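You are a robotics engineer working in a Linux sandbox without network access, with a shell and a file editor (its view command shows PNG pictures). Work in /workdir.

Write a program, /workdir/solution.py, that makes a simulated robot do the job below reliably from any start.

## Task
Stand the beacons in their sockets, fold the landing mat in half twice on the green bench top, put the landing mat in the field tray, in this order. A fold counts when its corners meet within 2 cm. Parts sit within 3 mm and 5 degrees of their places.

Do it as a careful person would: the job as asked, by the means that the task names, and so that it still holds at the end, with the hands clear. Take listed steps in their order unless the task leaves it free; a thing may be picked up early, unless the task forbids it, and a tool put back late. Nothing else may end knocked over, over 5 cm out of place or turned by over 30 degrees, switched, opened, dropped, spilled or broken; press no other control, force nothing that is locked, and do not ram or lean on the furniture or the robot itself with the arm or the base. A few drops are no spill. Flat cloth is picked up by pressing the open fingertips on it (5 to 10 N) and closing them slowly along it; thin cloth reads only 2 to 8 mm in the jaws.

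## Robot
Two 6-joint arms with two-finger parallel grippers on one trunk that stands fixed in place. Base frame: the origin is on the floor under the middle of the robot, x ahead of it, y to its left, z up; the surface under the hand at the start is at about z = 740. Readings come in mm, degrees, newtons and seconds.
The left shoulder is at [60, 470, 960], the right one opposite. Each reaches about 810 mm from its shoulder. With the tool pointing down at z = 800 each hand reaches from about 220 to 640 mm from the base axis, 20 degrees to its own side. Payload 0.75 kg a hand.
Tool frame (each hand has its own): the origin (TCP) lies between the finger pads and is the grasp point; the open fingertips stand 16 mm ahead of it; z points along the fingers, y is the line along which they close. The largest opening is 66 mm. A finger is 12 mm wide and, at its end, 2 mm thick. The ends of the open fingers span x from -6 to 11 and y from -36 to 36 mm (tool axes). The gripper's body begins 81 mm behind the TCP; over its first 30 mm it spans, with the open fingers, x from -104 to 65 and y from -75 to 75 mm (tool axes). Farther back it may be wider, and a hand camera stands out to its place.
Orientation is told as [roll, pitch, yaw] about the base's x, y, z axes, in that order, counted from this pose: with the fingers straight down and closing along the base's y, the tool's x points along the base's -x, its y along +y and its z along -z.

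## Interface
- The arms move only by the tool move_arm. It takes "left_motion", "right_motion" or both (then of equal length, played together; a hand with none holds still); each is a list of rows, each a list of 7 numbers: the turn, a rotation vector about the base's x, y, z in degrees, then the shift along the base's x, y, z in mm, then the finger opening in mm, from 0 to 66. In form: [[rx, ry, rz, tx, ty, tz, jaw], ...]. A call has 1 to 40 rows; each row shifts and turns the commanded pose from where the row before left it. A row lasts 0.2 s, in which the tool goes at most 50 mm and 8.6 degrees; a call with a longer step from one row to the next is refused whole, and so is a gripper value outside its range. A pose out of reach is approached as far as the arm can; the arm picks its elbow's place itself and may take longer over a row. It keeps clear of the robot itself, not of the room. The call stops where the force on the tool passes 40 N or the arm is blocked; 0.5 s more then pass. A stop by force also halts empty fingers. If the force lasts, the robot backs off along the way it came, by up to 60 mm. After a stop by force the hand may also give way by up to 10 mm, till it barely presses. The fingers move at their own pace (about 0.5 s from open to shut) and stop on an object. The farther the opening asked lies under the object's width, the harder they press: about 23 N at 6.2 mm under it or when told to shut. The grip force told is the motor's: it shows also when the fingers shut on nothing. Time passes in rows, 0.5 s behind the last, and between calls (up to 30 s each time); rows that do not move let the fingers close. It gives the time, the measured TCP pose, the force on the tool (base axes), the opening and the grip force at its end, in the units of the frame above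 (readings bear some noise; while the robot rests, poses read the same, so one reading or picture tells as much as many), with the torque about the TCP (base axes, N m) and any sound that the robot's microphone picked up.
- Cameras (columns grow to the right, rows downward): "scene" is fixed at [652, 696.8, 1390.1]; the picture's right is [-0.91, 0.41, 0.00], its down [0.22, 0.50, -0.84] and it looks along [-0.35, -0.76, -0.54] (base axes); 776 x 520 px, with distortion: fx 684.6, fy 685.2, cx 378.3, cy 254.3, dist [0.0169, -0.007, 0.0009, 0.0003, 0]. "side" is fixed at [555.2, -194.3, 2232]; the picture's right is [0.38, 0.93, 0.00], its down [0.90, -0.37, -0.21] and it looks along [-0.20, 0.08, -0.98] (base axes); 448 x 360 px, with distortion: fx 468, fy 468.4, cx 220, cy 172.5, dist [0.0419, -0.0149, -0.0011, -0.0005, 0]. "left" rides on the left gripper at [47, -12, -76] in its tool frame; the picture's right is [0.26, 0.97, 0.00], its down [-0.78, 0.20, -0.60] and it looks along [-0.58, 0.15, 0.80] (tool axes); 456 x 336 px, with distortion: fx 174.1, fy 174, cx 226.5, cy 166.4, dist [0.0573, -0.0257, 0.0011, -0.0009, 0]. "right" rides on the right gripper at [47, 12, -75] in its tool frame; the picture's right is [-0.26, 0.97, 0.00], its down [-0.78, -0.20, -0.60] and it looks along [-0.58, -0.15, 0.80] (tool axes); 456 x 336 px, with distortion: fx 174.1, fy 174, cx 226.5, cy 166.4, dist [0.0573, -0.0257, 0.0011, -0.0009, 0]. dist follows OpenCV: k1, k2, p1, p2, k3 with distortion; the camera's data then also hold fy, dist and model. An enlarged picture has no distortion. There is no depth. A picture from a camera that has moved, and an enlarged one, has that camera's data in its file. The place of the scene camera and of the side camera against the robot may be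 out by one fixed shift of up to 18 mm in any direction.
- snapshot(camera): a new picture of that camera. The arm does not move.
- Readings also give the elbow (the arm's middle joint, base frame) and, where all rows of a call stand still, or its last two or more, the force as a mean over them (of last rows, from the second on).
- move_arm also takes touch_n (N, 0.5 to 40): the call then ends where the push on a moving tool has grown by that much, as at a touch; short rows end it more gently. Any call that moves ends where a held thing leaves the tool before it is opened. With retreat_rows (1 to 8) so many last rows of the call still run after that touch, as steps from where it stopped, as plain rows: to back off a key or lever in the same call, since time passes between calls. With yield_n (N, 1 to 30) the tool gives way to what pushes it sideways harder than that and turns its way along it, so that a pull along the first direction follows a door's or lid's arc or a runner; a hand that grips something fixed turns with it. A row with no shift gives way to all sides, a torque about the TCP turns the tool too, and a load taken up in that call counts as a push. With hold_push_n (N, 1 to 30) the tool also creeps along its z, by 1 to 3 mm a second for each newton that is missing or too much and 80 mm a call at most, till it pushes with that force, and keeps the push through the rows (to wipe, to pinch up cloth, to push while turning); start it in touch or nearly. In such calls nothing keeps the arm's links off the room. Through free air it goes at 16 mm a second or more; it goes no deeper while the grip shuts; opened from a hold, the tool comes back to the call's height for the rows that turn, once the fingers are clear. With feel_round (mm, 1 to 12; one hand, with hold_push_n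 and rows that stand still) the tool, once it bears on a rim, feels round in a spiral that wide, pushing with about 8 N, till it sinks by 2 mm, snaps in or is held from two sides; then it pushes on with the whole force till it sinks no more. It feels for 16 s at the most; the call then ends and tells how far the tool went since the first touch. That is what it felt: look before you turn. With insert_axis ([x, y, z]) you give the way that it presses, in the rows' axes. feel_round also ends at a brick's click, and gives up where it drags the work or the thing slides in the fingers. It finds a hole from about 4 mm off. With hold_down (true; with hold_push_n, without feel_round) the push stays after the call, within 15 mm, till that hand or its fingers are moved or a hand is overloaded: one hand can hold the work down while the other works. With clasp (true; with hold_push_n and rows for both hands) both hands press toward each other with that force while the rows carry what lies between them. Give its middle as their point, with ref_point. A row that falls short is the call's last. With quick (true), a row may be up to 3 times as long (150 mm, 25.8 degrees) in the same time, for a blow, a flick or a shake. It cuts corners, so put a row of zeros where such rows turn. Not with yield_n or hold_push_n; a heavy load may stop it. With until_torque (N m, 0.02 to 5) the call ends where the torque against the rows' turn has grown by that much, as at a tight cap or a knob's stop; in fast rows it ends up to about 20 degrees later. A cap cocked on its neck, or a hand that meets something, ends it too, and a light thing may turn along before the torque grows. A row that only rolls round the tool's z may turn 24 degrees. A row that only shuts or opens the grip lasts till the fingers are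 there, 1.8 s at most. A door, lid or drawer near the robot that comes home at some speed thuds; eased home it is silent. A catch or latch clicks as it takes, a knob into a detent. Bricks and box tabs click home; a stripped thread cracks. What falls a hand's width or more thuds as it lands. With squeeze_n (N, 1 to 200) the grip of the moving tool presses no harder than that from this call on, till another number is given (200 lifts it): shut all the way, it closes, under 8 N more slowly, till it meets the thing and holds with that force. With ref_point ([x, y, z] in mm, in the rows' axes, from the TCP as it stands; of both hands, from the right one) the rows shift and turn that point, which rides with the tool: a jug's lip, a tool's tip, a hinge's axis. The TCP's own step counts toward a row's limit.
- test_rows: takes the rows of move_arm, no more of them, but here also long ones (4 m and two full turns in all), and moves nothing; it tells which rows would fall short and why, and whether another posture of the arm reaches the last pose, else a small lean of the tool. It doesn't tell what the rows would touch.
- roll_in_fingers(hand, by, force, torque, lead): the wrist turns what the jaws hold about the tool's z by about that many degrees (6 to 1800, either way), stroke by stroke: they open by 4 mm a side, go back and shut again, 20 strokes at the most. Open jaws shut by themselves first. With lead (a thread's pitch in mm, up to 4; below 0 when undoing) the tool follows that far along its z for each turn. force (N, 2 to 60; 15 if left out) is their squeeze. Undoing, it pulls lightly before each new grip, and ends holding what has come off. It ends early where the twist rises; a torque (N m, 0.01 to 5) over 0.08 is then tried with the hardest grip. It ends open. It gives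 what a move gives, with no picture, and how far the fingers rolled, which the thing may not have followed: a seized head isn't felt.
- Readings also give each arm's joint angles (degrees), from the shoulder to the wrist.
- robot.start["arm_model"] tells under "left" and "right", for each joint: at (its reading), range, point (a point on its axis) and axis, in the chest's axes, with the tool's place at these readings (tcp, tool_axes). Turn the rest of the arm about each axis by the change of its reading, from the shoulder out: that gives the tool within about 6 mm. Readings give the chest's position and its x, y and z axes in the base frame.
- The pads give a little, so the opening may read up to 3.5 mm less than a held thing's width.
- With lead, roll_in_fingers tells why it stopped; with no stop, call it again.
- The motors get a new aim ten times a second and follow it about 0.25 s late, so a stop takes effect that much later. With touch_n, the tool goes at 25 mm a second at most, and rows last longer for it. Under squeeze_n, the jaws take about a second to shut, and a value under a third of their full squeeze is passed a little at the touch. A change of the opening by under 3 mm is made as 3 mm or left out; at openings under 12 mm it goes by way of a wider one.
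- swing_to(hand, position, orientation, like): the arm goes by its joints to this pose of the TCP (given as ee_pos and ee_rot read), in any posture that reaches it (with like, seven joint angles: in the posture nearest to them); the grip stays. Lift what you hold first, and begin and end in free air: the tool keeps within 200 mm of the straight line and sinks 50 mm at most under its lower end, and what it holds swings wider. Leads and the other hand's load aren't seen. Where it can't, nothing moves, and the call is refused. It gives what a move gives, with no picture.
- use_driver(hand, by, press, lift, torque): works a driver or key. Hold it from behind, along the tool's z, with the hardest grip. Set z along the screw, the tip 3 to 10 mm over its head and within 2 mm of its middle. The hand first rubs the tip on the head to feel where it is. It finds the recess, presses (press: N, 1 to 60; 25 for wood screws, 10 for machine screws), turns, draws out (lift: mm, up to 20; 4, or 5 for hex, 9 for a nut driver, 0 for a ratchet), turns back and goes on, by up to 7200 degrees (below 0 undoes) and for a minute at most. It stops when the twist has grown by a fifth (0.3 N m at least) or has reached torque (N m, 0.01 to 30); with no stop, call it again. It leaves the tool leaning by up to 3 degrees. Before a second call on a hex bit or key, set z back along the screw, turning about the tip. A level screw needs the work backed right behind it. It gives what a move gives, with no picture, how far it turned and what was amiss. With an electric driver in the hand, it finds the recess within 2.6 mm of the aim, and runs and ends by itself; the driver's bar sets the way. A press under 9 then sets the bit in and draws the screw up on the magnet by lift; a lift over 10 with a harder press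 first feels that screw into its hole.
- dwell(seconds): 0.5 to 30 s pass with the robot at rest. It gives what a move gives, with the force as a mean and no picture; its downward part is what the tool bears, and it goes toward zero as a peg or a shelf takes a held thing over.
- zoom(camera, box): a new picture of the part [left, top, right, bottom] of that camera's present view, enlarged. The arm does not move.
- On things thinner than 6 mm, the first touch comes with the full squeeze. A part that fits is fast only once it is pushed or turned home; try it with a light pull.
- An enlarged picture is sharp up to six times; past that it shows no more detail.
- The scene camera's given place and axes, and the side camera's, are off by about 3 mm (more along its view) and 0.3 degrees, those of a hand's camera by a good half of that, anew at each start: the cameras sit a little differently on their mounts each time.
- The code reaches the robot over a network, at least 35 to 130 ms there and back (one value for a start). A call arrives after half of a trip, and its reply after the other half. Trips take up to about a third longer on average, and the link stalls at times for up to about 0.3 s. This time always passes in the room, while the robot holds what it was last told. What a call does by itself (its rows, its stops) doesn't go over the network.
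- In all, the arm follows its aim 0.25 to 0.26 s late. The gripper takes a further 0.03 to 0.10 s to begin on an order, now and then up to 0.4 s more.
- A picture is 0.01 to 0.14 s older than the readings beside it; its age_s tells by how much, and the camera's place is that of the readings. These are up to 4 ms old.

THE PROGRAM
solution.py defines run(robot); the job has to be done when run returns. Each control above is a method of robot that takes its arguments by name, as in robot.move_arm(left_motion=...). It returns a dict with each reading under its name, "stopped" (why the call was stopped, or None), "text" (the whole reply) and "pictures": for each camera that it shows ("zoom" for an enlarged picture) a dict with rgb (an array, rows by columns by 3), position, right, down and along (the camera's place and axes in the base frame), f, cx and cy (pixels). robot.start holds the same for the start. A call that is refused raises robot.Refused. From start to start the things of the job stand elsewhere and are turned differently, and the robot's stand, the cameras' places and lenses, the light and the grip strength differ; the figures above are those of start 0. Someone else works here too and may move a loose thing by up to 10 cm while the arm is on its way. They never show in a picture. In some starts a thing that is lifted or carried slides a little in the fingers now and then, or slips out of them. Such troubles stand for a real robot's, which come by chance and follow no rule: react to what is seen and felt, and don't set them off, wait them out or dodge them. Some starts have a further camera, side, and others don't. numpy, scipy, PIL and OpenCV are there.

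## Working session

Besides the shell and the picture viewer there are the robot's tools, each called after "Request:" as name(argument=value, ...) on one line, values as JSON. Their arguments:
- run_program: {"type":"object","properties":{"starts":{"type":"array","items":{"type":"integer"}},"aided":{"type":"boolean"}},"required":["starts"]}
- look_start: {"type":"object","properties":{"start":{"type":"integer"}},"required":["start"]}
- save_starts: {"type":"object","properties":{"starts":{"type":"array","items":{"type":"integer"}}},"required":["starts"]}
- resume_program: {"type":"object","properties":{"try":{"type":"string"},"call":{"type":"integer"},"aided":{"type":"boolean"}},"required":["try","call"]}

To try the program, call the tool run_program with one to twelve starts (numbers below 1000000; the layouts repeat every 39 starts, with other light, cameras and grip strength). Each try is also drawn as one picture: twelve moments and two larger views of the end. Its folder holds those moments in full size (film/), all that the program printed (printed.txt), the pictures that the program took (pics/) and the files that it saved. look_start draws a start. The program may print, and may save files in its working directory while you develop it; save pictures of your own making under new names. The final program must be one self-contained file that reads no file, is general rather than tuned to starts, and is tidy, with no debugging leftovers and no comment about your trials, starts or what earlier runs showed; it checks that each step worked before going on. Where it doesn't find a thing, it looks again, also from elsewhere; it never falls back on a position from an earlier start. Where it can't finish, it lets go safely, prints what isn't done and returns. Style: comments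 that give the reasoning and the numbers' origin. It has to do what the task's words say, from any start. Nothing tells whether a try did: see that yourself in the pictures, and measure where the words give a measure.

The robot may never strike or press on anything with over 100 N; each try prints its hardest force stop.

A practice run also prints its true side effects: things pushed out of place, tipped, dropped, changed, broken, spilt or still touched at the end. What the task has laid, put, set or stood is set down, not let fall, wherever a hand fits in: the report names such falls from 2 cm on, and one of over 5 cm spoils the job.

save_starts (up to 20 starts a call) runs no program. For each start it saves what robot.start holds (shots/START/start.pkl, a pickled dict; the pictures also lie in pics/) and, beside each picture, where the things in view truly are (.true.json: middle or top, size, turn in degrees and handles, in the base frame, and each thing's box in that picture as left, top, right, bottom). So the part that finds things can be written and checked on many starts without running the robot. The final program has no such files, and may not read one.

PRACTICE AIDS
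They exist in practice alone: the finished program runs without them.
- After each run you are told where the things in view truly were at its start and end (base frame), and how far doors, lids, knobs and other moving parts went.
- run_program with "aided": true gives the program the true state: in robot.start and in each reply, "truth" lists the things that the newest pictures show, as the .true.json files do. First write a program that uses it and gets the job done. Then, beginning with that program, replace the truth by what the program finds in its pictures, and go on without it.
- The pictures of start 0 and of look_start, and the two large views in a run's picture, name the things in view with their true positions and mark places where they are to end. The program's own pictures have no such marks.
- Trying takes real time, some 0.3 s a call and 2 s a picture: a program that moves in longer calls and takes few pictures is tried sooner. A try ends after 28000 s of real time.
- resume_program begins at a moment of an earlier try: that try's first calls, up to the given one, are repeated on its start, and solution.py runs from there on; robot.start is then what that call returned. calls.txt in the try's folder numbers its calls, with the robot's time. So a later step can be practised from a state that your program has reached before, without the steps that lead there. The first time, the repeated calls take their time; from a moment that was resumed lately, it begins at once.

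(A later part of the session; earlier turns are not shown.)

```bash
cd /workdir && for s in 1 6 7 20 11 16 33; do echo "== $s"; grep -hE "^(VAR|  rel B|  uv true|G[0-9]=|S[0-9]=|IN=)|^  DOWN \[|^  SHUT" runs/041_start$s/log.txt | sed -n '1p;4,$p' | sed 's/, /,/g' | cut -c1-170; done
```

```text
== 1
VAR raise=20 inset2=14.0 roll=0 partial=True grip=[1 1] high=58
  rel B [[9,24,23],[-2,2,0],[-4,0,3],[23,41,21]] tips [8,9,43]
G0= [[4,8,2],[-10,-15,0],[-8,-17,0],[13,24,12]] at [330,-2] spread 48 flat 46 open 0.14
  uv true [[-25,-6,2],[-1,6,0],[1,4,0],[-42,-13,12]] tips [[12,-9],[-1,8],[-5,10]] shift [-5,-9]
  DOWN [1.0,0.01] 46 outer [-23,0] [[-22,17,0],[-22,-2,0],[-22,-4,0],[0,35,4]] tips [346,-10,0] spread 45
  SHUT 22.5 [[-12,18,2],[-11,-3,0],[-11,-5,0],[-11,33,5]] tips [349,-9,1] spread 38
G1= [[0,10,2],[-7,-15,0],[2,-16,0],[5,20,10]] at [328,-6] spread 38 flat 37 open 0.14
  uv true [[-18,1,2],[7,6,0],[7,-4,0],[-29,-3,10]] tips [[22,-3],[20,-1],[6,8]] shift [0,-3]
  DOWN [0.16,0.99] 46 outer [-4,-23] [[-9,15,1],[-14,-8,0],[-4,-8,0],[-1,27,1]] tips [336,-9,0] spread 37
  SHUT 18.6 [[-18,19,5],[-14,-22,1],[-5,-10,0],[-4,13,1]] tips [336,-4,0] spread 41
G2= [[-7,18,1],[-2,-22,0],[5,-11,0],[3,14,6]] at [322,-13] spread 40 flat 40 open 0.13
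  uv true [[-27,16,1],[12,8,0],[1,2,0],[-24,5,6]] tips [[7,10],[6,11],[-22,21]] shift [-22,0]
  DOWN [[-24,18,0],[-17,-22,0],[-13,-13,0],[-14,14,5]] tips [341,-9,0] spread 41
  SHUT 6.0 [[-8,18,32],[-2,-10,4],[-6,-8,3],[-9,11,10]] tips [342,-6,0] spread 40
S0= [[-3,14,51],[7,-11,21],[-3,-13,2],[-1,10,29]] at [334,-6] spread 56 flat 28 open 0.11
S1= [[10,-32,87],[33,-33,53],[-51,93,3],[9,-28,63]] at [402,-209] spread 162 flat 151 open 0.12
S2= [[3,-36,39],[31,-38,8],[-41,105,10],[6,-30,19]] at [405,-508] spread 161 flat 161 open 0.13
IN= [[-3,-37,25],[33,-38,5],[-40,112,8],[9,-37,11]] at [402,-514] spread 167 flat 167 open 0.14
== 6
VAR raise=0 inset2=14.0 roll=36 partial=False grip=[1 1] high=58
  rel B [[-10,1,19],[19,-6,0],[1,-4,0],[5,3,14]] tips [18,1,10]
G0= [[-13,-12,9],[18,4,0],[-1,4,0],[-3,5,9]] at [328,-79] spread 35 flat 34 open 0.18
  uv true [[19,5,9],[1,-24,0],[2,-5,0],[2,-3,9]] tips [[26,-5],[18,5],[18,5]] shift [0,-5]
  DOWN [0.15,0.99] 46 outer [-3,-23] [[-14,-18,0],[14,-4,1],[-4,-5,0],[-6,-2,3]] tips [331,-70,0] spread 31
  SHUT 2.2 [[-11,-1,1],[10,-23,0],[-3,-5,0],[-7,-2,15]] tips [332,-67,0] spread 31
G1= [[-11,8,5],[15,-10,0],[0,7,0],[-4,-6,16]] at [325,-86] spread 32 flat 32 open 0.17
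  uv true [[-13,12,5],[3,-16,0],[-13,1,0],[0,4,16]] tips [[0,-6],[-11,6],[-68,27]] shift [-30,-6]
  DOWN [0.63,-0.78] 64 outer [-20,25] [[-1,59,5],[25,41,0],[10,58,0],[6,45,16]] tips [315,-137,0] spread 32
  SHUT 0.0 [[-2,60,5],[23,42,0],[9,59,0],[5,46,16]] tips [316,-138,0] spread 32
G2= [[-11,8,5],[15,-10,0],[0,7,0],[-4,-6,16]] at [325,-86] spread 32 flat 32 open 0.17
  uv true [[39,-3,5],[55,-30,0],[39,-14,0],[52,-11,16]] tips [[51,-17],[50,-16],[40,-6]] shift [0,-17]
  DOWN [[-34,-7,7],[-8,-26,0],[-23,-8,0],[-24,-16,6]] tips [349,-70,0] spread 33
  SHUT 2.9 [[-15,12,5],[-1,-23,4],[-9,7,1],[-9,4,6]] tips [352,-68,1] spread 38
S0= [[-6,13,23],[10,-22,22],[-4,3,4],[1,5,24]] at [341,-70] spread 38 flat 38 open 0.15
S1= [[1,-34,55],[35,-50,54],[-47,119,4],[10,-36,56]] at [396,-212] spread 194 flat 188 open 0.16
S2= [[-2,-39,18],[32,-56,18],[-37,136,7],[6,-41,19]] at [405,-514] spread 205 flat 204 open 0.16
IN= [[-3,-51,4],[36,-52,12],[-38,142,6],[4,-40,9]] at [402,-522] spread 208 flat 208 open 0.17
== 7
VAR raise=0 inset2=14.0 roll=0 partial=True grip=[1 1] high=58
  rel B [[22,1,15],[-9,7,1],[-15,-1,0],[14,7,10]] tips [17,1,11]
G0= [[23,-7,7],[-12,4,1],[-17,-4,0],[6,8,9]] at [340,-32] spread 41 flat 40 open 0.17
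  uv true [[3,-26,7],[-8,9,1],[0,14,0],[-12,-9,9]] tips [[18,9],[17,11],[15,13]] shift [0,0]
  DOWN [0.56,0.83] 46 outer [-13,-19] [[22,-8,5],[-14,3,1],[-18,-4,0],[5,8,6]] tips [343,-28,0] spread 40
  SHUT 22.0 [[8,-38,17],[-17,-2,1],[-17,-4,0],[-2,-2,4]] tips [344,-26,0] spread 47
G1= [[10,-29,3],[-9,11,1],[-8,9,0],[7,10,7]] at [330,-46] spread 43 flat 43 open 0.17
  uv true [[31,-8,3],[-8,11,1],[-6,10,0],[-7,-5,7]] tips [[29,-9],[29,-9],[-18,22]] shift [-18,-9]
  DOWN [0.03,1.0] 64 outer [-1,-32] [[0,-35,4],[-18,3,1],[-18,1,0],[-2,3,6]] tips [340,-37,0] spread 43
  SHUT 25.5 [[2,-16,7],[-18,-15,0],[-20,-14,0],[0,-5,10]] tips [343,-33,0] spread 23
G2= [[9,-8,6],[-7,0,2],[-9,2,1],[7,7,13]] at [334,-48] spread 22 flat 21 open 0.16
  uv true [[15,-2,6],[7,14,2],[5,17,1],[0,1,13]] tips [[19,-8],[2,27],[0,29]] shift [0,-8]
  DOWN [[9,-32,6],[-7,-25,1],[-11,-23,1],[6,-14,11]] tips [335,-23,0] spread 22
  SHUT 2.3 [[-5,-25,6],[-2,-13,5],[-2,-12,4],[4,-12,17]] tips [339,-18,1] spread 19
S0= [[-4,-10,23],[0,3,20],[-1,3,20],[6,4,34]] at [338,-36] spread 20 flat 17 open 0.14
S1= [[6,-9,59],[-2,0,58],[-6,0,58],[1,9,71]] at [442,-256] spread 22 flat 19 open 0.12
S2= [[7,-8,25],[-1,0,19],[-5,1,18],[0,8,32]] at [437,-556] spread 19 flat 17 open 0.13
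IN= [[5,-6,12],[-1,1,4],[1,2,4],[-4,4,19]] at [437,-560] spread 16 flat 14 open 0.13
== 20
VAR raise=0 inset2=32.0 roll=36 partial=True grip=[1 1] high=130
  rel B [[23,17,14],[29,11,3],[18,-1,0],[13,19,15]] tips [35,3,11]
G0= [[3,1,23],[8,5,3],[-2,-7,0],[-10,1,24]] at [366,-30] spread 28 flat 18 open 0.17
  uv true [[-6,-24,23],[-10,-29,3],[2,-19,0],[-6,-11,24]] tips [[0,-8],[-1,-6],[-2,-5]] shift [-2,-8]
  DOWN [0.92,0.4] 46 outer [-21,-9] [[-3,-2,15],[1,-6,4],[-9,-14,0],[-18,-9,13]] tips [378,-20,0] spread 21
  SHUT 22.9 [[-9,-4,14],[-9,-10,4],[-4,-13,0],[-10,-9,16]] tips [380,-19,0] spread 18
G1= [[-2,4,16],[1,2,3],[4,-3,0],[-3,-4,16]] at [364,-37] spread 19 flat 10 open 0.17
  uv true [[-5,-16,16],[-3,-19,3],[2,-23,0],[3,-16,16]] tips [[17,-28],[13,-21],[-7,-5]] shift [-7,-28]
  DOWN [0.06,1.0] 46 outer [-1,-23] [[-13,-4,19],[-10,-6,3],[-6,-11,0],[-13,-13,19]] tips [376,-27,0] spread 21
  SHUT 16.6 [[-10,-12,29],[-9,-1,10],[-5,-9,2],[-11,-10,25]] tips [377,-22,0] spread 28
G2= [[-3,2,25],[-1,6,10],[8,1,0],[-5,-8,18]] at [361,-41] spread 27 flat 15 open 0.16
  uv true [[-1,15,25],[-5,13,10],[0,4,0],[8,17,18]] tips [[12,6],[0,23],[-6,27]] shift [-6,0]
  DOWN [[-12,-19,26],[-9,-15,11],[-2,-20,0],[-15,-25,19]] tips [373,-17,0] spread 28
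  SHUT 2.6 [[-1,-5,26],[1,-4,10],[7,-10,0],[1,-7,22]] tips [375,-13,1] spread 28
S0= [[-2,2,44],[-1,3,27],[5,-4,19],[-1,-1,40]] at [375,-21] spread 26 flat 9 open 0.13
S1= [[1,-2,117],[-4,0,100],[4,2,90],[0,-1,112]] at [441,-285] spread 27 flat 8 open 0.09
S2= [[-1,-2,42],[-4,1,25],[5,3,16],[-1,-2,37]] at [439,-587] spread 27 flat 9 open 0.13
IN= [[-3,-11,29],[-4,5,12],[5,7,9],[2,-2,24]] at [441,-611] spread 28 flat 19 open 0.14
== 11
VAR raise=20 inset2=14.0 roll=0 partial=False grip=[1 0] high=130
  rel B [[10,3,48],[22,-7,1],[10,-2,0],[8,2,41]] tips [18,2,35]
G0= [[-5,-13,0],[16,2,0],[-1,6,0],[-9,4,9]] at [285,-82] spread 27 flat 25 open 0.21
  uv true [[19,-9,0],[4,-28,0],[0,-11,0],[3,-3,9]] tips [[14,-8],[11,-5],[-6,2]] shift [-6,-8]
  DOWN [0.11,0.99] 46 outer [-2,-23] [[-1,-30,0],[19,-20,1],[0,-16,0],[-6,-14,11]] tips [284,-59,0] spread 28
  SHUT 2.1 [[4,-9,0],[19,-15,1],[2,-6,0],[-2,-1,22]] tips [285,-57,0] spread 33
G1= [[-7,-1,2],[14,-6,0],[-1,6,0],[-6,1,28]] at [287,-76] spread 36 flat 22 open 0.2
  uv true [[-11,-1,2],[-6,-22,0],[-19,-6,0],[-14,-1,28]] tips [[1,-34],[-17,10],[-19,12]] shift [-19,-30]
  DOWN [1.0,0.03] 62 outer [-31,-1] [[-21,-10,3],[0,-13,0],[-16,-1,0],[-19,-3,29]] tips [302,-68,0] spread 36
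  SHUT 2.5 [[0,-12,5],[2,-12,4],[0,2,1],[1,25,25]] tips [308,-65,1] spread 43
G2= [[-3,-12,3],[2,-12,4],[2,2,3],[0,22,32]] at [295,-69] spread 46 flat 35 open 0.17
  uv true [[13,-6,3],[13,-11,4],[-2,-11,3],[-22,-9,32]] tips [[27,-18],[19,-8],[-73,32]] shift [-30,-18]
  DOWN [[-18,-11,5],[-13,-11,5],[-13,5,3],[-13,31,24]] tips [310,-68,0] spread 46
  SHUT 2.5 [[-27,3,20],[-5,-10,4],[-18,-4,3],[-25,7,22]] tips [309,-65,1] spread 32
S0= [[-6,8,37],[14,-10,8],[-3,-11,5],[-5,12,37]] at [288,-73] spread 41 flat 29 open 0.14
S1= [[20,-29,105],[45,-28,80],[-84,78,2],[18,-20,104]] at [387,-230] spread 185 flat 167 open 0.14
S2= [[4,-40,27],[32,-42,5],[-43,112,6],[7,-29,30]] at [395,-515] spread 172 flat 172 open 0.15
IN= [[7,-51,9],[32,-40,4],[-40,115,9],[1,-23,24]] at [393,-514] spread 173 flat 173 open 0.16
== 16
VAR raise=20 inset2=32.0 roll=0 partial=True grip=[1 0] high=58
  rel B [[6,13,20],[27,59,9],[35,58,0],[6,13,19]] tips [35,0,12]
G0= [[-18,-36,0],[13,31,7],[19,28,0],[-14,-23,10]] at [371,-2] spread 73 flat 73 open 0.18
  uv true [[-8,2,0],[-76,-24,7],[-74,-30,0],[-21,-1,10]] tips [[7,-15],[-2,-3],[-6,0]] shift [-6,-15]
  DOWN [1.0,0.04] 46 outer [-23,-1] [[-28,0,0],[1,65,7],[7,63,0],[-23,18,1]] tips [384,-36,0] spread 72
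  SHUT 22.4 [[-18,0,0],[-5,64,7],[2,63,0],[-16,19,4]] tips [388,-35,0] spread 66
G1= [[-14,-37,0],[10,29,5],[16,31,0],[-12,-22,7]] at [373,-3] spread 75 flat 75 open 0.18
  uv true [[-1,4,0],[-68,-15,5],[-71,-21,0],[-16,3,7]] tips [[16,-10],[13,-7],[-3,2]] shift [-3,-10]
  DOWN [0.17,0.99] 46 outer [-4,-23] [[-18,-5,0],[5,58,5],[11,60,0],[-16,9,6]] tips [378,-33,0] spread 71
  SHUT 23.0 [[-13,1,7],[3,51,4],[9,55,0],[-17,-2,6]] tips [379,-29,0] spread 63
G2= [[-13,-30,4],[9,27,5],[16,31,0],[-12,-27,6]] at [372,-5] spread 67 flat 67 open 0.18
  uv true [[-10,14,4],[-68,-2,5],[-73,-9,0],[-13,13,6]] tips [[8,1],[6,4],[-13,13]] shift [-13,0]
  DOWN [[-26,-8,3],[-6,52,4],[0,54,0],[-25,-3,6]] tips [386,-27,0] spread 67
  SHUT 2.2 [[-26,-7,19],[-7,25,2],[1,20,0],[-21,-3,11]] tips [386,-23,0] spread 43
S0= [[-10,-12,39],[3,13,3],[13,9,0],[-5,-9,31]] at [371,-15] spread 50 flat 31 open 0.15
S1= [[17,-105,75],[-18,102,8],[-18,102,17],[18,-99,69]] at [390,-167] spread 220 flat 209 open 0.2
S2= [[12,-112,32],[-3,119,30],[-22,99,22],[13,-106,26]] at [399,-463] spread 232 flat 232 open 0.21
IN= [[14,-118,17],[-3,123,27],[-24,104,21],[13,-110,14]] at [400,-465] spread 241 flat 241 open 0.22
== 33
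VAR raise=0 inset2=32.0 roll=36 partial=False grip=[1 0] high=58
  rel B [[-6,31,16],[11,6,1],[-3,-6,0],[15,22,16]] tips [38,2,11]
G0= [[-8,7,33],[7,4,1],[-6,-9,0],[7,-2,30]] at [333,-51] spread 37 flat 18 open 0.18
  uv true [[-8,5,33],[-5,-10,1],[8,3,0],[1,-10,30]] tips [[23,10],[22,11],[22,11]] shift [0,0]
  DOWN [0.46,0.89] 46 outer [-11,-20] [[-7,13,30],[9,6,0],[-5,-7,0],[6,4,28]] tips [333,-50,0] spread 36
  SHUT 1.7 [[11,-38,41],[3,-7,0],[-3,-6,0],[-2,-2,25]] tips [335,-46,1] spread 54
G1= [[10,-25,39],[0,7,1],[-7,8,0],[-4,11,27]] at [336,-66] spread 53 flat 38 open 0.18
  uv true [[21,-25,39],[-9,-13,1],[-10,-6,0],[-13,-9,27]] tips [[30,-17],[26,-11],[-4,4]] shift [-4,-17]
  DOWN [0.09,1.0] 53 outer [-2,-26] [[7,-16,40],[-5,11,0],[-13,11,0],[-9,16,26]] tips [343,-67,0] spread 52
  SHUT 1.9 [[-7,0,46],[-6,-5,1],[-13,-4,0],[-5,-2,28]] tips [344,-61,1] spread 47
G2= [[-2,-31,14],[6,18,1],[-3,16,0],[-1,-3,16]] at [333,-90] spread 52 flat 50 open 0.17
  uv true [[37,6,14],[-13,-1,1],[-10,8,0],[9,6,16]] tips [[34,7],[34,8],[21,14]] shift [0,0]
  DOWN [[-13,-36,9],[-7,10,1],[-16,9,0],[-14,-5,20]] tips [346,-82,0] spread 47
  SHUT 2.4 [[-1,-22,15],[-6,-1,0],[-17,-4,1],[-10,-3,25]] tips [347,-78,0] spread 28
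S0= [[9,-11,33],[3,3,6],[-10,-1,3],[-2,9,45]] at [338,-91] spread 44 flat 22 open 0.16
S1= [[57,-77,65],[-34,61,4],[-62,83,4],[40,-67,78]] at [392,-190] spread 208 flat 199 open 0.19
S2= [[45,-96,27],[-23,72,4],[-52,105,4],[30,-82,41]] at [398,-469] spread 225 flat 224 open 0.24
IN= [[50,-96,12],[-26,79,4],[-55,112,4],[31,-96,23]] at [401,-476] spread 234 flat 234 open 0.25
```

```bash
cd /workdir && sed -n '/def fold_again/,$p' dev/old_60_030.py; sed -n 1,14p dev/old_60_030.py; cat dev/e22.py
```

```text
    def fold_again(self, strip):
        """The right hand cannot reach the strip's left end, so the strip is first drawn to the right."""
        rig = self.rig
        holds = self.end_holds(strip)
        rig.go({side: hold.pose(130).shifted([0, 110 * OUTWARD[side], 0]) for side, hold in holds.items()}, step=48.0)
        DEV['down'] = True  #DEV
        holds = self.pincher.take(holds)
        DEV['down'] = False; brief(rig, 'EASED', 'right')  #DEV
        hold, grip = holds["right"], rig.tips("right")[:2]
        offsets = {"left": 0.985 * (rig.tips("left")[:2] - grip), "right": 0.0}

        def both(point, height):
            return {side: reaching(side, at_height(point + offsets[side], BENCH + height),
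                                   tool_axes(heading_of(hold.along), holds[side].lean), sideways=True) for side in SIDES}

        drawn = grip - (grip[1] + 168) * hold.inward
        self.move([both((grip + drawn) / 2, 60), both(drawn, 120)], step=20.0)
        dev_state(rig, 'DRAWN', hands=['right'])  #DEV
        targets = {"right": (drawn + 215 * hold.inward - hold.inset * hold.along, hold.inward + hold.along)}
        self.fold_over(targets, MAT - 8 - hold.bite,
                       lambda back, height: both(targets["right"][0] + hold.inset * hold.along - back * hold.inward, height))

    def squeeze(self, tip, inward, by, floor=BENCH, sides=SIDES):
        """With the outer finger on a corner that stands out, close the fingers by `by`."""
        rig, jaws = self.rig, float(np.clip(by + 12, 46, 62))
        options = [(side, Hold(tip + jaws / 2 * inward, sense * left_of(inward), inward, 0.0, jaws=jaws, floor=floor, on_edge=False).within_reach(side))
                   for side in sides for sense in (1, -1) if sense * left_of(inward) @ unit(tip - SHOULDER[side][:2]) > -0.3]
        side, hold = min(options, key=lambda o: abs(o[1].lean) + 20 * max(0, 18 - reach_to_spare(o[0], o[1].pose())))
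        self.pincher.level(self.pincher.come_down({side: hold}))
        brief(rig, 'DOWN %s %s %.0f' % (side, rnd(inward, 2), jaws), side)  #DEV
        rest = max(jaws - by, 12.0)
        rig.play({side: [(np.zeros(3), np.zeros(3), jaw) for jaw in (*np.arange(jaws - 4, rest + 2, -4), rest, rest, rest)]},
                 hold_push_n=PUSH, insert_axis=DOWN)
        brief(rig, 'SHUT %.0f' % rig.opening(side), side)  #DEV
        rig.rise([side], 70, 20.0)
        self.room.forget_mat()

    # ---- into the tray

    def stow(self, packet, outward):
        """Taken by its last crease, the packet trails with its layers in place."""
        rig, room = self.rig, self.room
        corners = sorted((c.tip for c in packet.corners()), key=lambda p: p @ outward)
        near, far = sorted(corners[:2], key=lambda p: -p @ left_of(outward))
        along = way(heading_of(outward) - 90 + np.clip(wrap(heading_of(far - near) - heading_of(outward) + 90), -25, 25))
        inward = left_of(along)
        depth = (np.mean(corners[2:], 0) - (near + far) / 2) @ inward
        room.look_at_tray()
        self.pincher.take({"right": Hold((near + far) / 2, along, inward, 0.0, jaws=DEV['sjaws'], tilt=0.0, outside=6.0).within_reach("right")}, level=False)
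        tray = room.tray

        def at(left, height):
            return {"right": tips_at(at_height(tray.middle + left * left_of(tray.ahead), BENCH + height), tool_axes(heading_of(tray.ahead)))}

        end = -(depth / 2 + 5)
        dev_state(rig, 'SPINE')  #DEV
        rig.rise(["right"], 25)
        if DEV['over'] > 50: self.move([at(235, 30), at(160, 58), at(0, 58), at(end + 15, 38)], step=15.0)
        else: self.move([at(200, 20), at(150, 44), at(90, 44), at(40, 26), at(end + 15, 22)], step=15.0)
        rig.settle(at(end, 16), within=3, degrees=2)
        rig.set_jaws({"right": 20})
        rig.rise(["right"], 90, 20.0)


# ---------------------------------------------------------------- steps 2 and 3: the mat

OUTWARD = {"left": 1, "right": -1}
MIDLINE = 72.0         # y of the first fold: both hands can then reach the strip's right end


class Folding:
    """Spreads the mat, folds it twice and takes it to the tray. The mat lies rumpled, with a
    corner turned over, so it is first hung up by its near edge and laid down flat."""

    def __init__(self, rig, room):
        self.rig, self.room = rig, room
STARTS = [1, 17, 3, 6, 7, 20, 11, 14, 16, 19, 24, 33]
def run(robot):
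    try: job(robot)
    except Trouble as t: say('GAVE UP', t); print('GAVE UP', t)
def job(robot):
    n = STARTS.index(which(robot)); DEV['quiet'] = True
    DEV['jaws1'] = 54.0; DEV['inset'] = (13.0, 9.0)[n // 6]; DEV['sjaws'] = 32.0; DEV['over'] = (58, 44)[n // 2 % 2]
    DEV['low'], DEV['flop'], DEV['wipe'] = ((9, 12, 36), (4, 18, 48))[n % 2]
    DEV['jaws2'] = (66.0, 56.0)[n // 3 % 2]
    second = ((11, 14, 40), (6, 22, 54), (9, 3, 0))[n % 3]
    say('VAR inset', DEV['inset'], 'low', DEV['low'], 'jaws2', DEV['jaws2'], 'second', second, 'over', DEV['over'])
    rig = Rig(robot); room = Room(rig); room.survey(); set_frame(room, room.look_at_mat())
    Beacons(rig, room).run(); say('BEACONS done', rig.readings['clock'])
    f = Folding(rig, room)
    f.fold_once()
    strip = f.look((200, -200), (600, 320)); t = own(); dev_state(rig, 'F1', (270, -140), (490, 250))
    say('FOLD1 err', rnd(t[0] - t[3]), rnd(t[1] - t[2]), 'open', opened())
    DEV['low'], DEV['flop'], DEV['wipe'] = second
    f.fold_again(strip)
    def look(tag, low=(200, -260), high=(560, 200)):
        packet = f.look(low, high); c = packet.outline.mean(0); dev_state(rig, tag, c - 110, c + 110); report(tag + '='); return packet
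    packet = look('F2')
    if spread(own()) > 80: raise Trouble('fold 2')
    f.stow(packet, way(90)); c = room.tray.middle; look('IN', c - 140, c + 140)
```

```bash
cd /workdir && for d in runs/030_start*; do echo "== $d"; grep -hE "^(VAR|FOLD1|F2 holds|F2=|FOLD2|  rel|S[0-9]=|IN=|GAVE|TAKEN|SPINE|STOW)" $d/log.txt | sed 's/, /,/g' | cut -c1-170; done | head -120
```

```text
== runs/030_start1
VAR inset 13.0 low 9 jaws2 66.0 second (11,14,40) over 58
GAVE UP the beacons would not go into their sockets
== runs/030_start11
VAR inset 9.0 low 9 jaws2 66.0 second (11,14,40) over 44
FOLD1 err [1,-5,1] [-5,6,13] open 0.47
F2 holds [[322,-108],[454,-106]] [36,0] gap 45 spare [7,49] stand 26
F2= [[5,-4,1],[-6,10,9],[-7,-3,15],[7,-3,0]] at [420,68] spread 21 flat 18 open 0.2
SPINE [[431,48,0],[423,61,8],[422,50,16],[432,48,0]] tips [[235,614,319],[377,-65,21]] far 18 open 0.18
IN= [[-6,11,4],[2,16,9],[18,-16,18],[-15,-10,4]] at [440,-378] spread 39 flat 36 open 0.16
== runs/030_start14
VAR inset 9.0 low 4 jaws2 66.0 second (6,22,54) over 44
FOLD1 err [17,-7,0] [15,15,8] open 0.46
F2 holds [[294,-113],[430,-113]] [22,-8] gap 27 spare [9,48] stand 16
F2= [[16,14,0],[-3,12,16],[-16,-36,2],[4,10,0]] at [381,72] spread 59 flat 59 open 0.2
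SPINE [[395,77,0],[372,75,15],[366,34,2],[381,70,0]] tips [[237,616,314],[350,-60,19]] far 38 open 0.19
IN= [[-6,25,4],[10,3,18],[-2,-37,9],[-2,9,4]] at [427,-446] spread 62 flat 62 open 0.17
== runs/030_start16
VAR inset 9.0 low 9 jaws2 66.0 second (9,3,0) over 58
FOLD1 err [-5,-10,4] [20,8,11] open 0.42
F2 holds [[276,-95],[401,-98]] [16,-16] gap 17 spare [23,35] stand 5
F2= [[21,6,4],[6,50,5],[-39,-74,25],[13,17,0]] at [367,45] spread 133 flat 132 open 0.21
GAVE UP fold 2
== runs/030_start17
VAR inset 13.0 low 4 jaws2 66.0 second (6,22,54) over 58
FOLD1 err [-1,-1,1] [13,15,11] open 0.44
F2 holds [[291,-111],[422,-96]] [20,-12] gap 26 spare [6,30] stand 13
F2= [[1,-1,2],[8,15,1],[-9,-5,15],[-1,-8,0]] at [419,99] spread 30 flat 26 open 0.19
SPINE [[419,65,2],[434,79,6],[418,58,15],[417,57,0]] tips [[239,617,311],[359,-26,17]] far 15 open 0.15
IN= [[-25,7,6],[20,14,13],[10,-15,16],[-4,-6,4]] at [477,-422] spread 46 flat 46 open 0.15
== runs/030_start19
VAR inset 9.0 low 4 jaws2 56.0 second (11,14,40) over 58
FOLD1 err [-2,-8,3] [12,9,2] open 0.47
F2 holds [[307,-86],[437,-103]] [30,0] gap 29 spare [28,62] stand 18
F2= [[-8,-14,1],[5,30,4],[4,2,8],[0,-19,0]] at [433,88] spread 50 flat 49 open 0.22
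SPINE [[425,60,2],[436,101,4],[434,75,7],[431,55,0]] tips [[238,617,312],[364,-43,19]] far 21 open 0.21
IN= [[-26,-1,6],[-10,44,5],[39,-18,7],[-3,-26,4]] at [460,-393] spread 79 flat 79 open 0.21
== runs/030_start20
VAR inset 13.0 low 4 jaws2 56.0 second (9,3,0) over 58
FOLD1 err [-7,-5,11] [-18,0,6] open 0.46
F2 holds [[303,-107],[436,-107]] [30,0] gap 32 spare [9,66] stand 14
F2= [[4,-6,1],[-16,6,16],[3,7,11],[9,-6,0]] at [429,85] spread 32 flat 28 open 0.22
SPINE [[429,66,0],[411,79,16],[430,80,10],[435,64,0]] tips [[237,616,310],[368,-47,18]] far 19 open 0.2
IN= [[-8,-4,4],[-10,9,17],[9,5,13],[9,-11,4]] at [492,-452] spread 31 flat 28 open 0.2
== runs/030_start24
VAR inset 9.0 low 9 jaws2 56.0 second (6,22,54) over 44
FOLD1 err [-2,-4,7] [-17,4,1] open 0.45
F2 holds [[274,-101],[407,-110]] [16,-12] gap 18 spare [17,55] stand 5
F2= [[-8,25,0],[-5,-33,20],[7,-14,5],[6,22,0]] at [405,72] spread 62 flat 59 open 0.18
SPINE [[398,80,0],[403,23,21],[413,40,2],[409,78,0]] tips [[237,617,316],[343,-43,19]] far 38 open 0.16
IN= [[-15,19,5],[8,-22,39],[17,-18,6],[-9,21,4]] at [479,-416] spread 59 flat 50 open 0.16
== runs/030_start3
VAR inset 13.0 low 9 jaws2 66.0 second (9,3,0) over 44
FOLD1 err [3,-4,6] [9,12,6] open 0.45
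F2 holds [[329,-108],[463,-95]] [36,0] gap 48 spare [7,35] stand 33
F2= [[8,-13,1],[-8,27,9],[-7,2,15],[8,-15,0]] at [433,93] spread 46 flat 45 open 0.21
SPINE [[445,62,0],[429,103,4],[433,75,16],[443,60,0]] tips [[236,617,314],[398,-43,21]] far 24 open 0.18
IN= [[-21,5,4],[19,11,4],[20,-9,16],[-18,-7,4]] at [467,-422] spread 44 flat 42 open 0.17
== runs/030_start33
VAR inset 9.0 low 4 jaws2 56.0 second (9,3,0) over 44
FOLD1 err [2,-13,4] [22,6,5] open 0.39
F2 holds [[264,-94],[401,-95]] [16,0] gap 5 spare [24,80] stand -5
F2= [[11,-19,5],[-14,40,0],[-12,-11,6],[16,-10,0]] at [358,105] spread 64 flat 64 open 0.21
SPINE [[369,70,2],[339,129,3],[344,84,6],[372,77,0]] tips [[236,615,311],[294,-23,16]] far 29 open 0.19
IN= [[12,-10,9],[-32,35,10],[10,-11,8],[9,-14,4]] at [448,-393] spread 64 flat 64 open 0.19
== runs/030_start6
VAR inset 13.0 low 4 jaws2 56.0 second (11,14,40) over 44
FOLD1 err [-2,-9,2] [-5,0,1] open 0.43
F2 holds [[299,-116],[429,-103]] [30,0] gap 31 spare [-6,68] stand 6
F2= [[-26,13,0],[14,-8,4],[28,-15,9],[-15,10,0]] at [401,72] spread 61 flat 60 open 0.2
SPINE [[362,53,0],[409,32,9],[423,27,6],[377,52,0]] tips [[240,618,312],[327,-50,20]] far 52 open 0.16
IN= [[-25,5,5],[8,-1,8],[29,-14,15],[-12,10,4]] at [473,-417] spread 59 flat 58 open 0.17
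== runs/030_start7
VAR inset 13.0 low 9 jaws2 56.0 second (6,22,54) over 58
FOLD1 err [-2,-11,7] [0,16,5] open 0.45
F2 holds [[311,-108],[443,-99]] [36,0] gap 46 spare [7,55] stand 15
F2= [[2,-2,1],[-10,1,3],[3,1,8],[6,1,0]] at [423,61] spread 16 flat 16 open 0.19
SPINE [[420,42,1],[408,45,2],[423,42,11],[424,44,0]] tips [[239,617,315],[349,-70,19]] far 11 open 0.16
IN= [[4,-2,5],[-9,0,5],[5,-4,15],[-1,7,4]] at [494,-408] spread 18 flat 15 open 0.18
```

```bash
cd /workdir && grep -n "outside\|jaws=" dev/old_60_038.py | head -5; cat > dev/rel1.py <<'E'
import re,ast,sys,glob,numpy as np
for r in sys.argv[1:]:
    print('run',r); A=[]
    for f in sorted(glob.glob('runs/%s_start*/log.txt'%r)):
        t=open(f).read()
        b=re.search(r'^BEFORE (\[\[.*?\]\]) tips (\[\[.*?\]\])',t,re.M); a=re.search(r'^F1 (\[\[.*?\]\])',t,re.M)
        if not(a and b): continue
        B,T,F=[np.array(ast.literal_eval(x)) for x in (b[1],b[2],a[1])]
        n=len(re.findall(r'^PINCH',t[:t.index('HANG1')],re.M)); T0=T*[1,1,0]
        print('%-4s n%d'%(f.split('start')[1].split('/')[0],n),' L held',B[0]-T[0],'->',F[0]-T0[0],'low',B[3]-T0[0],'->',F[3]-T0[0],' R held',B[1]-T[1],'->',F[1]-T0[1],'low',B[2]-T0[1],'->',F[2]-T0[1])
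E
python3 dev/rel1.py 037 039 040 041 | sed 's/  */ /g; s/\[ /[/g'
```

```text
45:                           way(heading_of(c.inward) + 45 * OUTWARD[side]), jaws=54.0, outside=-6.0).within_reach(side)
58:        rig.go({"left": pose.shifted(100 * UP)}, step=48.0, jaws={"left": 14})
151:            hold, lag = Hold(crease, across, lengthwise, -15.0, jaws=48.0, outside=3.0), 36.0
153:            hold, lag = Hold(crease, lengthwise, -across, 11.0, jaws=32.0, tilt=0.0, outside=6.0), 0.0
161:        rig.go({"left": waiting.shifted([0, 150, 60]), "right": hold.pose(130)}, step=48.0, jaws={"left": 40.0})
run 037
1 n1 L held [4 8 7] -> [-1 17 10] low [-12 12 7] -> [-8 16 11] R held [0 -13 4] -> [5 -21 7] low [10 -19 0] -> [10 -21 0]
11 n1 L held [2 8 9] -> [-7 14 10] low [-8 14 0] -> [-6 17 0] R held [-2 -6 11] -> [-7 -7 19] low [-10 -18 4] -> [-11 -18 3]
14 n2 L held [-1 11 -1] -> [22 14 2] low [272 0 2] -> [58 5 0] R held [1 -16 1] -> [19 -14 0] low [278 -14 0] -> [95 -8 0]
16 n1 L held [0 6 13] -> [-2 12 13] low [-8 17 0] -> [-8 17 0] R held [6 -17 2] -> [-7 -19 5] low [13 -33 20] -> [14 -34 20]
17 n3 L held [1 10 5] -> [18 9 0] low [247 -5 6] -> [108 13 0] R held [3 -21 0] -> [36 -10 0] low [256 -9 0] -> [117 -4 0]
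19 n2 L held [1 11 6] -> [50 3 1] low [280 3 0] -> [54 -4 0] R held [1 -14 0] -> [24 -17 0] low [282 -13 0] -> [87 -12 0]
20 n3 L held [0 7 5] -> [25 9 4] low [245 -5 1] -> [112 -40 15] R held [-2 -16 13] -> [21 2 0] low [244 -18 0] -> [93 -8 1]
24 n1 L held [1 7 9] -> [-2 12 10] low [-7 11 0] -> [-6 11 0] R held [1 -11 3] -> [-6 -15 3] low [-8 -17 4] -> [-8 -18 3]
3 n1 L held [8 13 -6] -> [7 15 4] low [-7 17 0] -> [-7 17 0] R held [-4 -2 15] -> [-20 -4 14] low [-12 -11 2] -> [-11 -10 1]
33 n2 L held [-2 10 1] -> [34 18 0] low [261 -13 4] -> [72 -3 0] R held [1 -18 2] -> [50 -2 0] low [268 -15 0] -> [101 -13 0]
6 n2 L held [0 9 2] -> [30 16 4] low [247 -2 6] -> [89 -3 0] R held [3 -18 -1] -> [61 0 0] low [254 -18 0] -> [97 -21 1]
7 n1 L held [3 9 5] -> [0 20 7] low [-1 18 2] -> [0 18 3] R held [-4 -21 3] -> [-7 -22 0] low [-27 -20 0] -> [-27 -21 0]
run 039
1 n1 L held [5 9 8] -> [9 16 6] low [0 13 1] -> [0 13 0] R held [-7 -19 -4] -> [-3 -19 0] low [-20 -13 0] -> [-20 -14 0]
11 n1 L held [1 7 4] -> [-3 18 6] low [-5 9 2] -> [-6 8 1] R held [-3 -15 -1] -> [-4 -19 0] low [-16 -15 5] -> [-16 -15 0]
14 n1 L held [-2 10 5] -> [-14 13 2] low [-10 16 0] -> [-8 18 0] R held [-11 -11 -5] -> [-11 -8 0] low [-9 -18 0] -> [-9 -17 0]
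16 n1 L held [1 9 -1] -> [-2 14 16] low [-8 -5 0] -> [-7 -4 0] R held [2 -11 -4] -> [5 -11 3] low [-21 -15 0] -> [-21 -15 0]
17 n1 L held [2 7 6] -> [-7 18 3] low [-4 7 0] -> [-3 9 0] R held [-2 -16 -5] -> [-1 -17 0] low [-7 -12 0] -> [-7 -12 0]
19 n1 L held [2 8 4] -> [-5 8 8] low [-5 9 2] -> [-5 9 0] R held [-14 -8 -5] -> [-19 -6 0] low [-5 -14 0] -> [-5 -14 0]
20 n1 L held [1 8 7] -> [2 12 5] low [-9 10 0] -> [-8 10 0] R held [-15 -16 -5] -> [-15 -16 0] low [-8 -16 0] -> [-8 -17 0]
24 n3 L held [-2 9 7] -> [-7 15 14] low [-18 10 1] -> [-17 11 8] R held [8 -8 2] -> [14 -12 13] low [47 -53 6] -> [48 -52 5]
3 n1 L held [3 9 4] -> [-2 19 4] low [-12 6 12] -> [-13 6 12] R held [-11 -8 -5] -> [-8 -11 0] low [-16 -6 0] -> [-17 -6 1]
33 n2 L held [-2 7 1] -> [-7 10 9] low [-8 12 1] -> [-7 12 0] R held [2 -7 -7] -> [4 -3 1] low [-8 -24 0] -> [-7 -25 0]
6 n2 L held [1 9 11] -> [-9 17 21] low [0 13 10] -> [0 17 12] R held [-4 -9 0] -> [-6 -11 6] low [5 -24 0] -> [-7 -30 0]
7 n1 L held [4 11 2] -> [4 20 15] low [28 5 0] -> [29 4 0] R held [-7 -14 -2] -> [-6 -15 1] low [-10 -18 0] -> [-12 -18 0]
run 040
1 n1 L held [6 8 10] -> [-29 19 2] low [15 8 0] -> [17 9 0] R held [7 -12 -9] -> [24 -7 2] low [-5 -19 0] -> [-3 -21 6]
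11 n1 L held [3 8 0] -> [4 19 5] low [-2 10 0] -> [-1 13 0] R held [-3 -16 0] -> [-10 -19 1] low [-12 -20 7] -> [-12 -21 0]
14 n1 L held [-2 9 10] -> [-20 18 12] low [-8 17 5] -> [-7 17 5] R held [-2 -13 -5] -> [4 -18 0] low [-6 -14 0] -> [-6 -14 0]
16 n2 L held [0 2 13] -> [-12 4 6] low [68 36 13] -> [67 37 11] R held [12 -19 0] -> [15 -19 1] low [-4 -27 0] -> [-4 -26 0]
17 n1 L held [4 10 8] -> [4 21 11] low [-5 18 0] -> [-1 18 7] R held [1 -16 -5] -> [0 -19 0] low [-6 -16 1] -> [-6 -17 0]
19 n1 L held [0 8 10] -> [-2 19 2] low [-6 14 3] -> [-6 14 1] R held [-4 -14 -3] -> [-4 -16 0] low [-9 -15 3] -> [-9 -15 0]
20 n1 L held [3 8 10] -> [-9 21 18] low [15 -17 1] -> [15 -17 1] R held [-13 -8 -9] -> [-3 -10 1] low [-9 -19 0] -> [-12 -20 0]
24 n1 L held [0 9 6] -> [2 17 13] low [-8 15 2] -> [-8 16 2] R held [-10 -10 -2] -> [-5 -11 1] low [-7 -12 0] -> [-7 -12 0]
3 n1 L held [0 12 9] -> [-4 17 14] low [-8 17 0] -> [-8 18 0] R held [-11 -6 -5] -> [-5 -11 6] low [-14 -12 4] -> [-12 -12 10]
33 n1 L held [1 8 4] -> [3 12 7] low [-6 7 14] -> [-20 12 6] R held [-11 -11 -6] -> [-10 -14 0] low [-8 -17 0] -> [-9 -18 0]
6 n1 L held [3 11 9] -> [4 18 15] low [-4 19 7] -> [-2 20 9] R held [-11 -11 -8] -> [-10 -11 1] low [-6 -17 0] -> [-7 -17 0]
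7 n1 L held [2 10 8] -> [-7 12 4] low [-7 20 3] -> [-7 19 2] R held [-6 -15 -7] -> [10 -19 1] low [-4 -21 1] -> [-6 -21 0]
run 041
1 n2 L held [6 10 3] -> [-14 6 3] low [0 14 0] -> [0 14 0] R held [-5 -16 -4] -> [-8 -13 0] low [-7 -15 0] -> [-7 -15 0]
11 n1 L held [1 8 10] -> [-2 10 11] low [-4 18 4] -> [-3 19 2] R held [-3 -10 -1] -> [-1 -14 0] low [-15 -11 0] -> [-15 -11 0]
14 n1 L held [1 11 7] -> [-3 26 6] low [-24 3 15] -> [-18 14 10] R held [-12 -8 -7] -> [-7 -11 1] low [-15 -18 0] -> [-20 -17 0]
16 n2 L held [0 9 4] -> [5 18 14] low [-5 11 0] -> [-5 12 2] R held [-2 -5 -3] -> [-1 -4 3] low [23 -4 0] -> [25 -6 0]
17 n1 L held [0 9 7] -> [27 31 5] low [-8 8 0] -> [-7 8 0] R held [-1 -16 -5] -> [1 -17 3] low [4 -24 16] -> [2 -23 18]
19 n1 L held [1 7 8] -> [-13 13 1] low [-2 9 0] -> [-2 10 0] R held [-4 -12 -6] -> [5 -12 2] low [-4 -16 0] -> [-6 -16 0]
20 n2 L held [-1 8 1] -> [3 14 1] low [-12 9 12] -> [-11 10 12] R held [-8 -7 3] -> [-10 -8 9] low [3 -20 0] -> [0 -21 0]
24 n1 L held [0 8 9] -> [7 14 14] low [-8 9 0] -> [-7 10 1] R held [-8 -5 -8] -> [3 -7 1] low [-4 -13 0] -> [-5 -13 1]
3 n1 L held [3 14 3] -> [2 18 0] low [-5 15 3] -> [-4 15 0] R held [-9 -11 -6] -> [-2 -11 1] low [-14 -11 0] -> [-16 -11 0]
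33 n2 L held [0 8 1] -> [-9 14 6] low [-17 -3 18] -> [-18 1 15] R held [-16 1 -8] -> [-3 -5 2] low [-14 -14 0] -> [-14 -16 0]
6 n1 L held [3 8 8] -> [6 17 11] low [-3 10 6] -> [-2 12 2] R held [-5 -18 -2] -> [-1 -19 0] low [-14 -14 0] -> [-15 -15 0]
7 n2 L held [1 10 0] -> [-4 9 2] low [-11 2 12] -> [-17 7 8] R held [-3 -15 -7] -> [-1 -12 1] low [-9 -20 0] -> [-8 -20 0]
```

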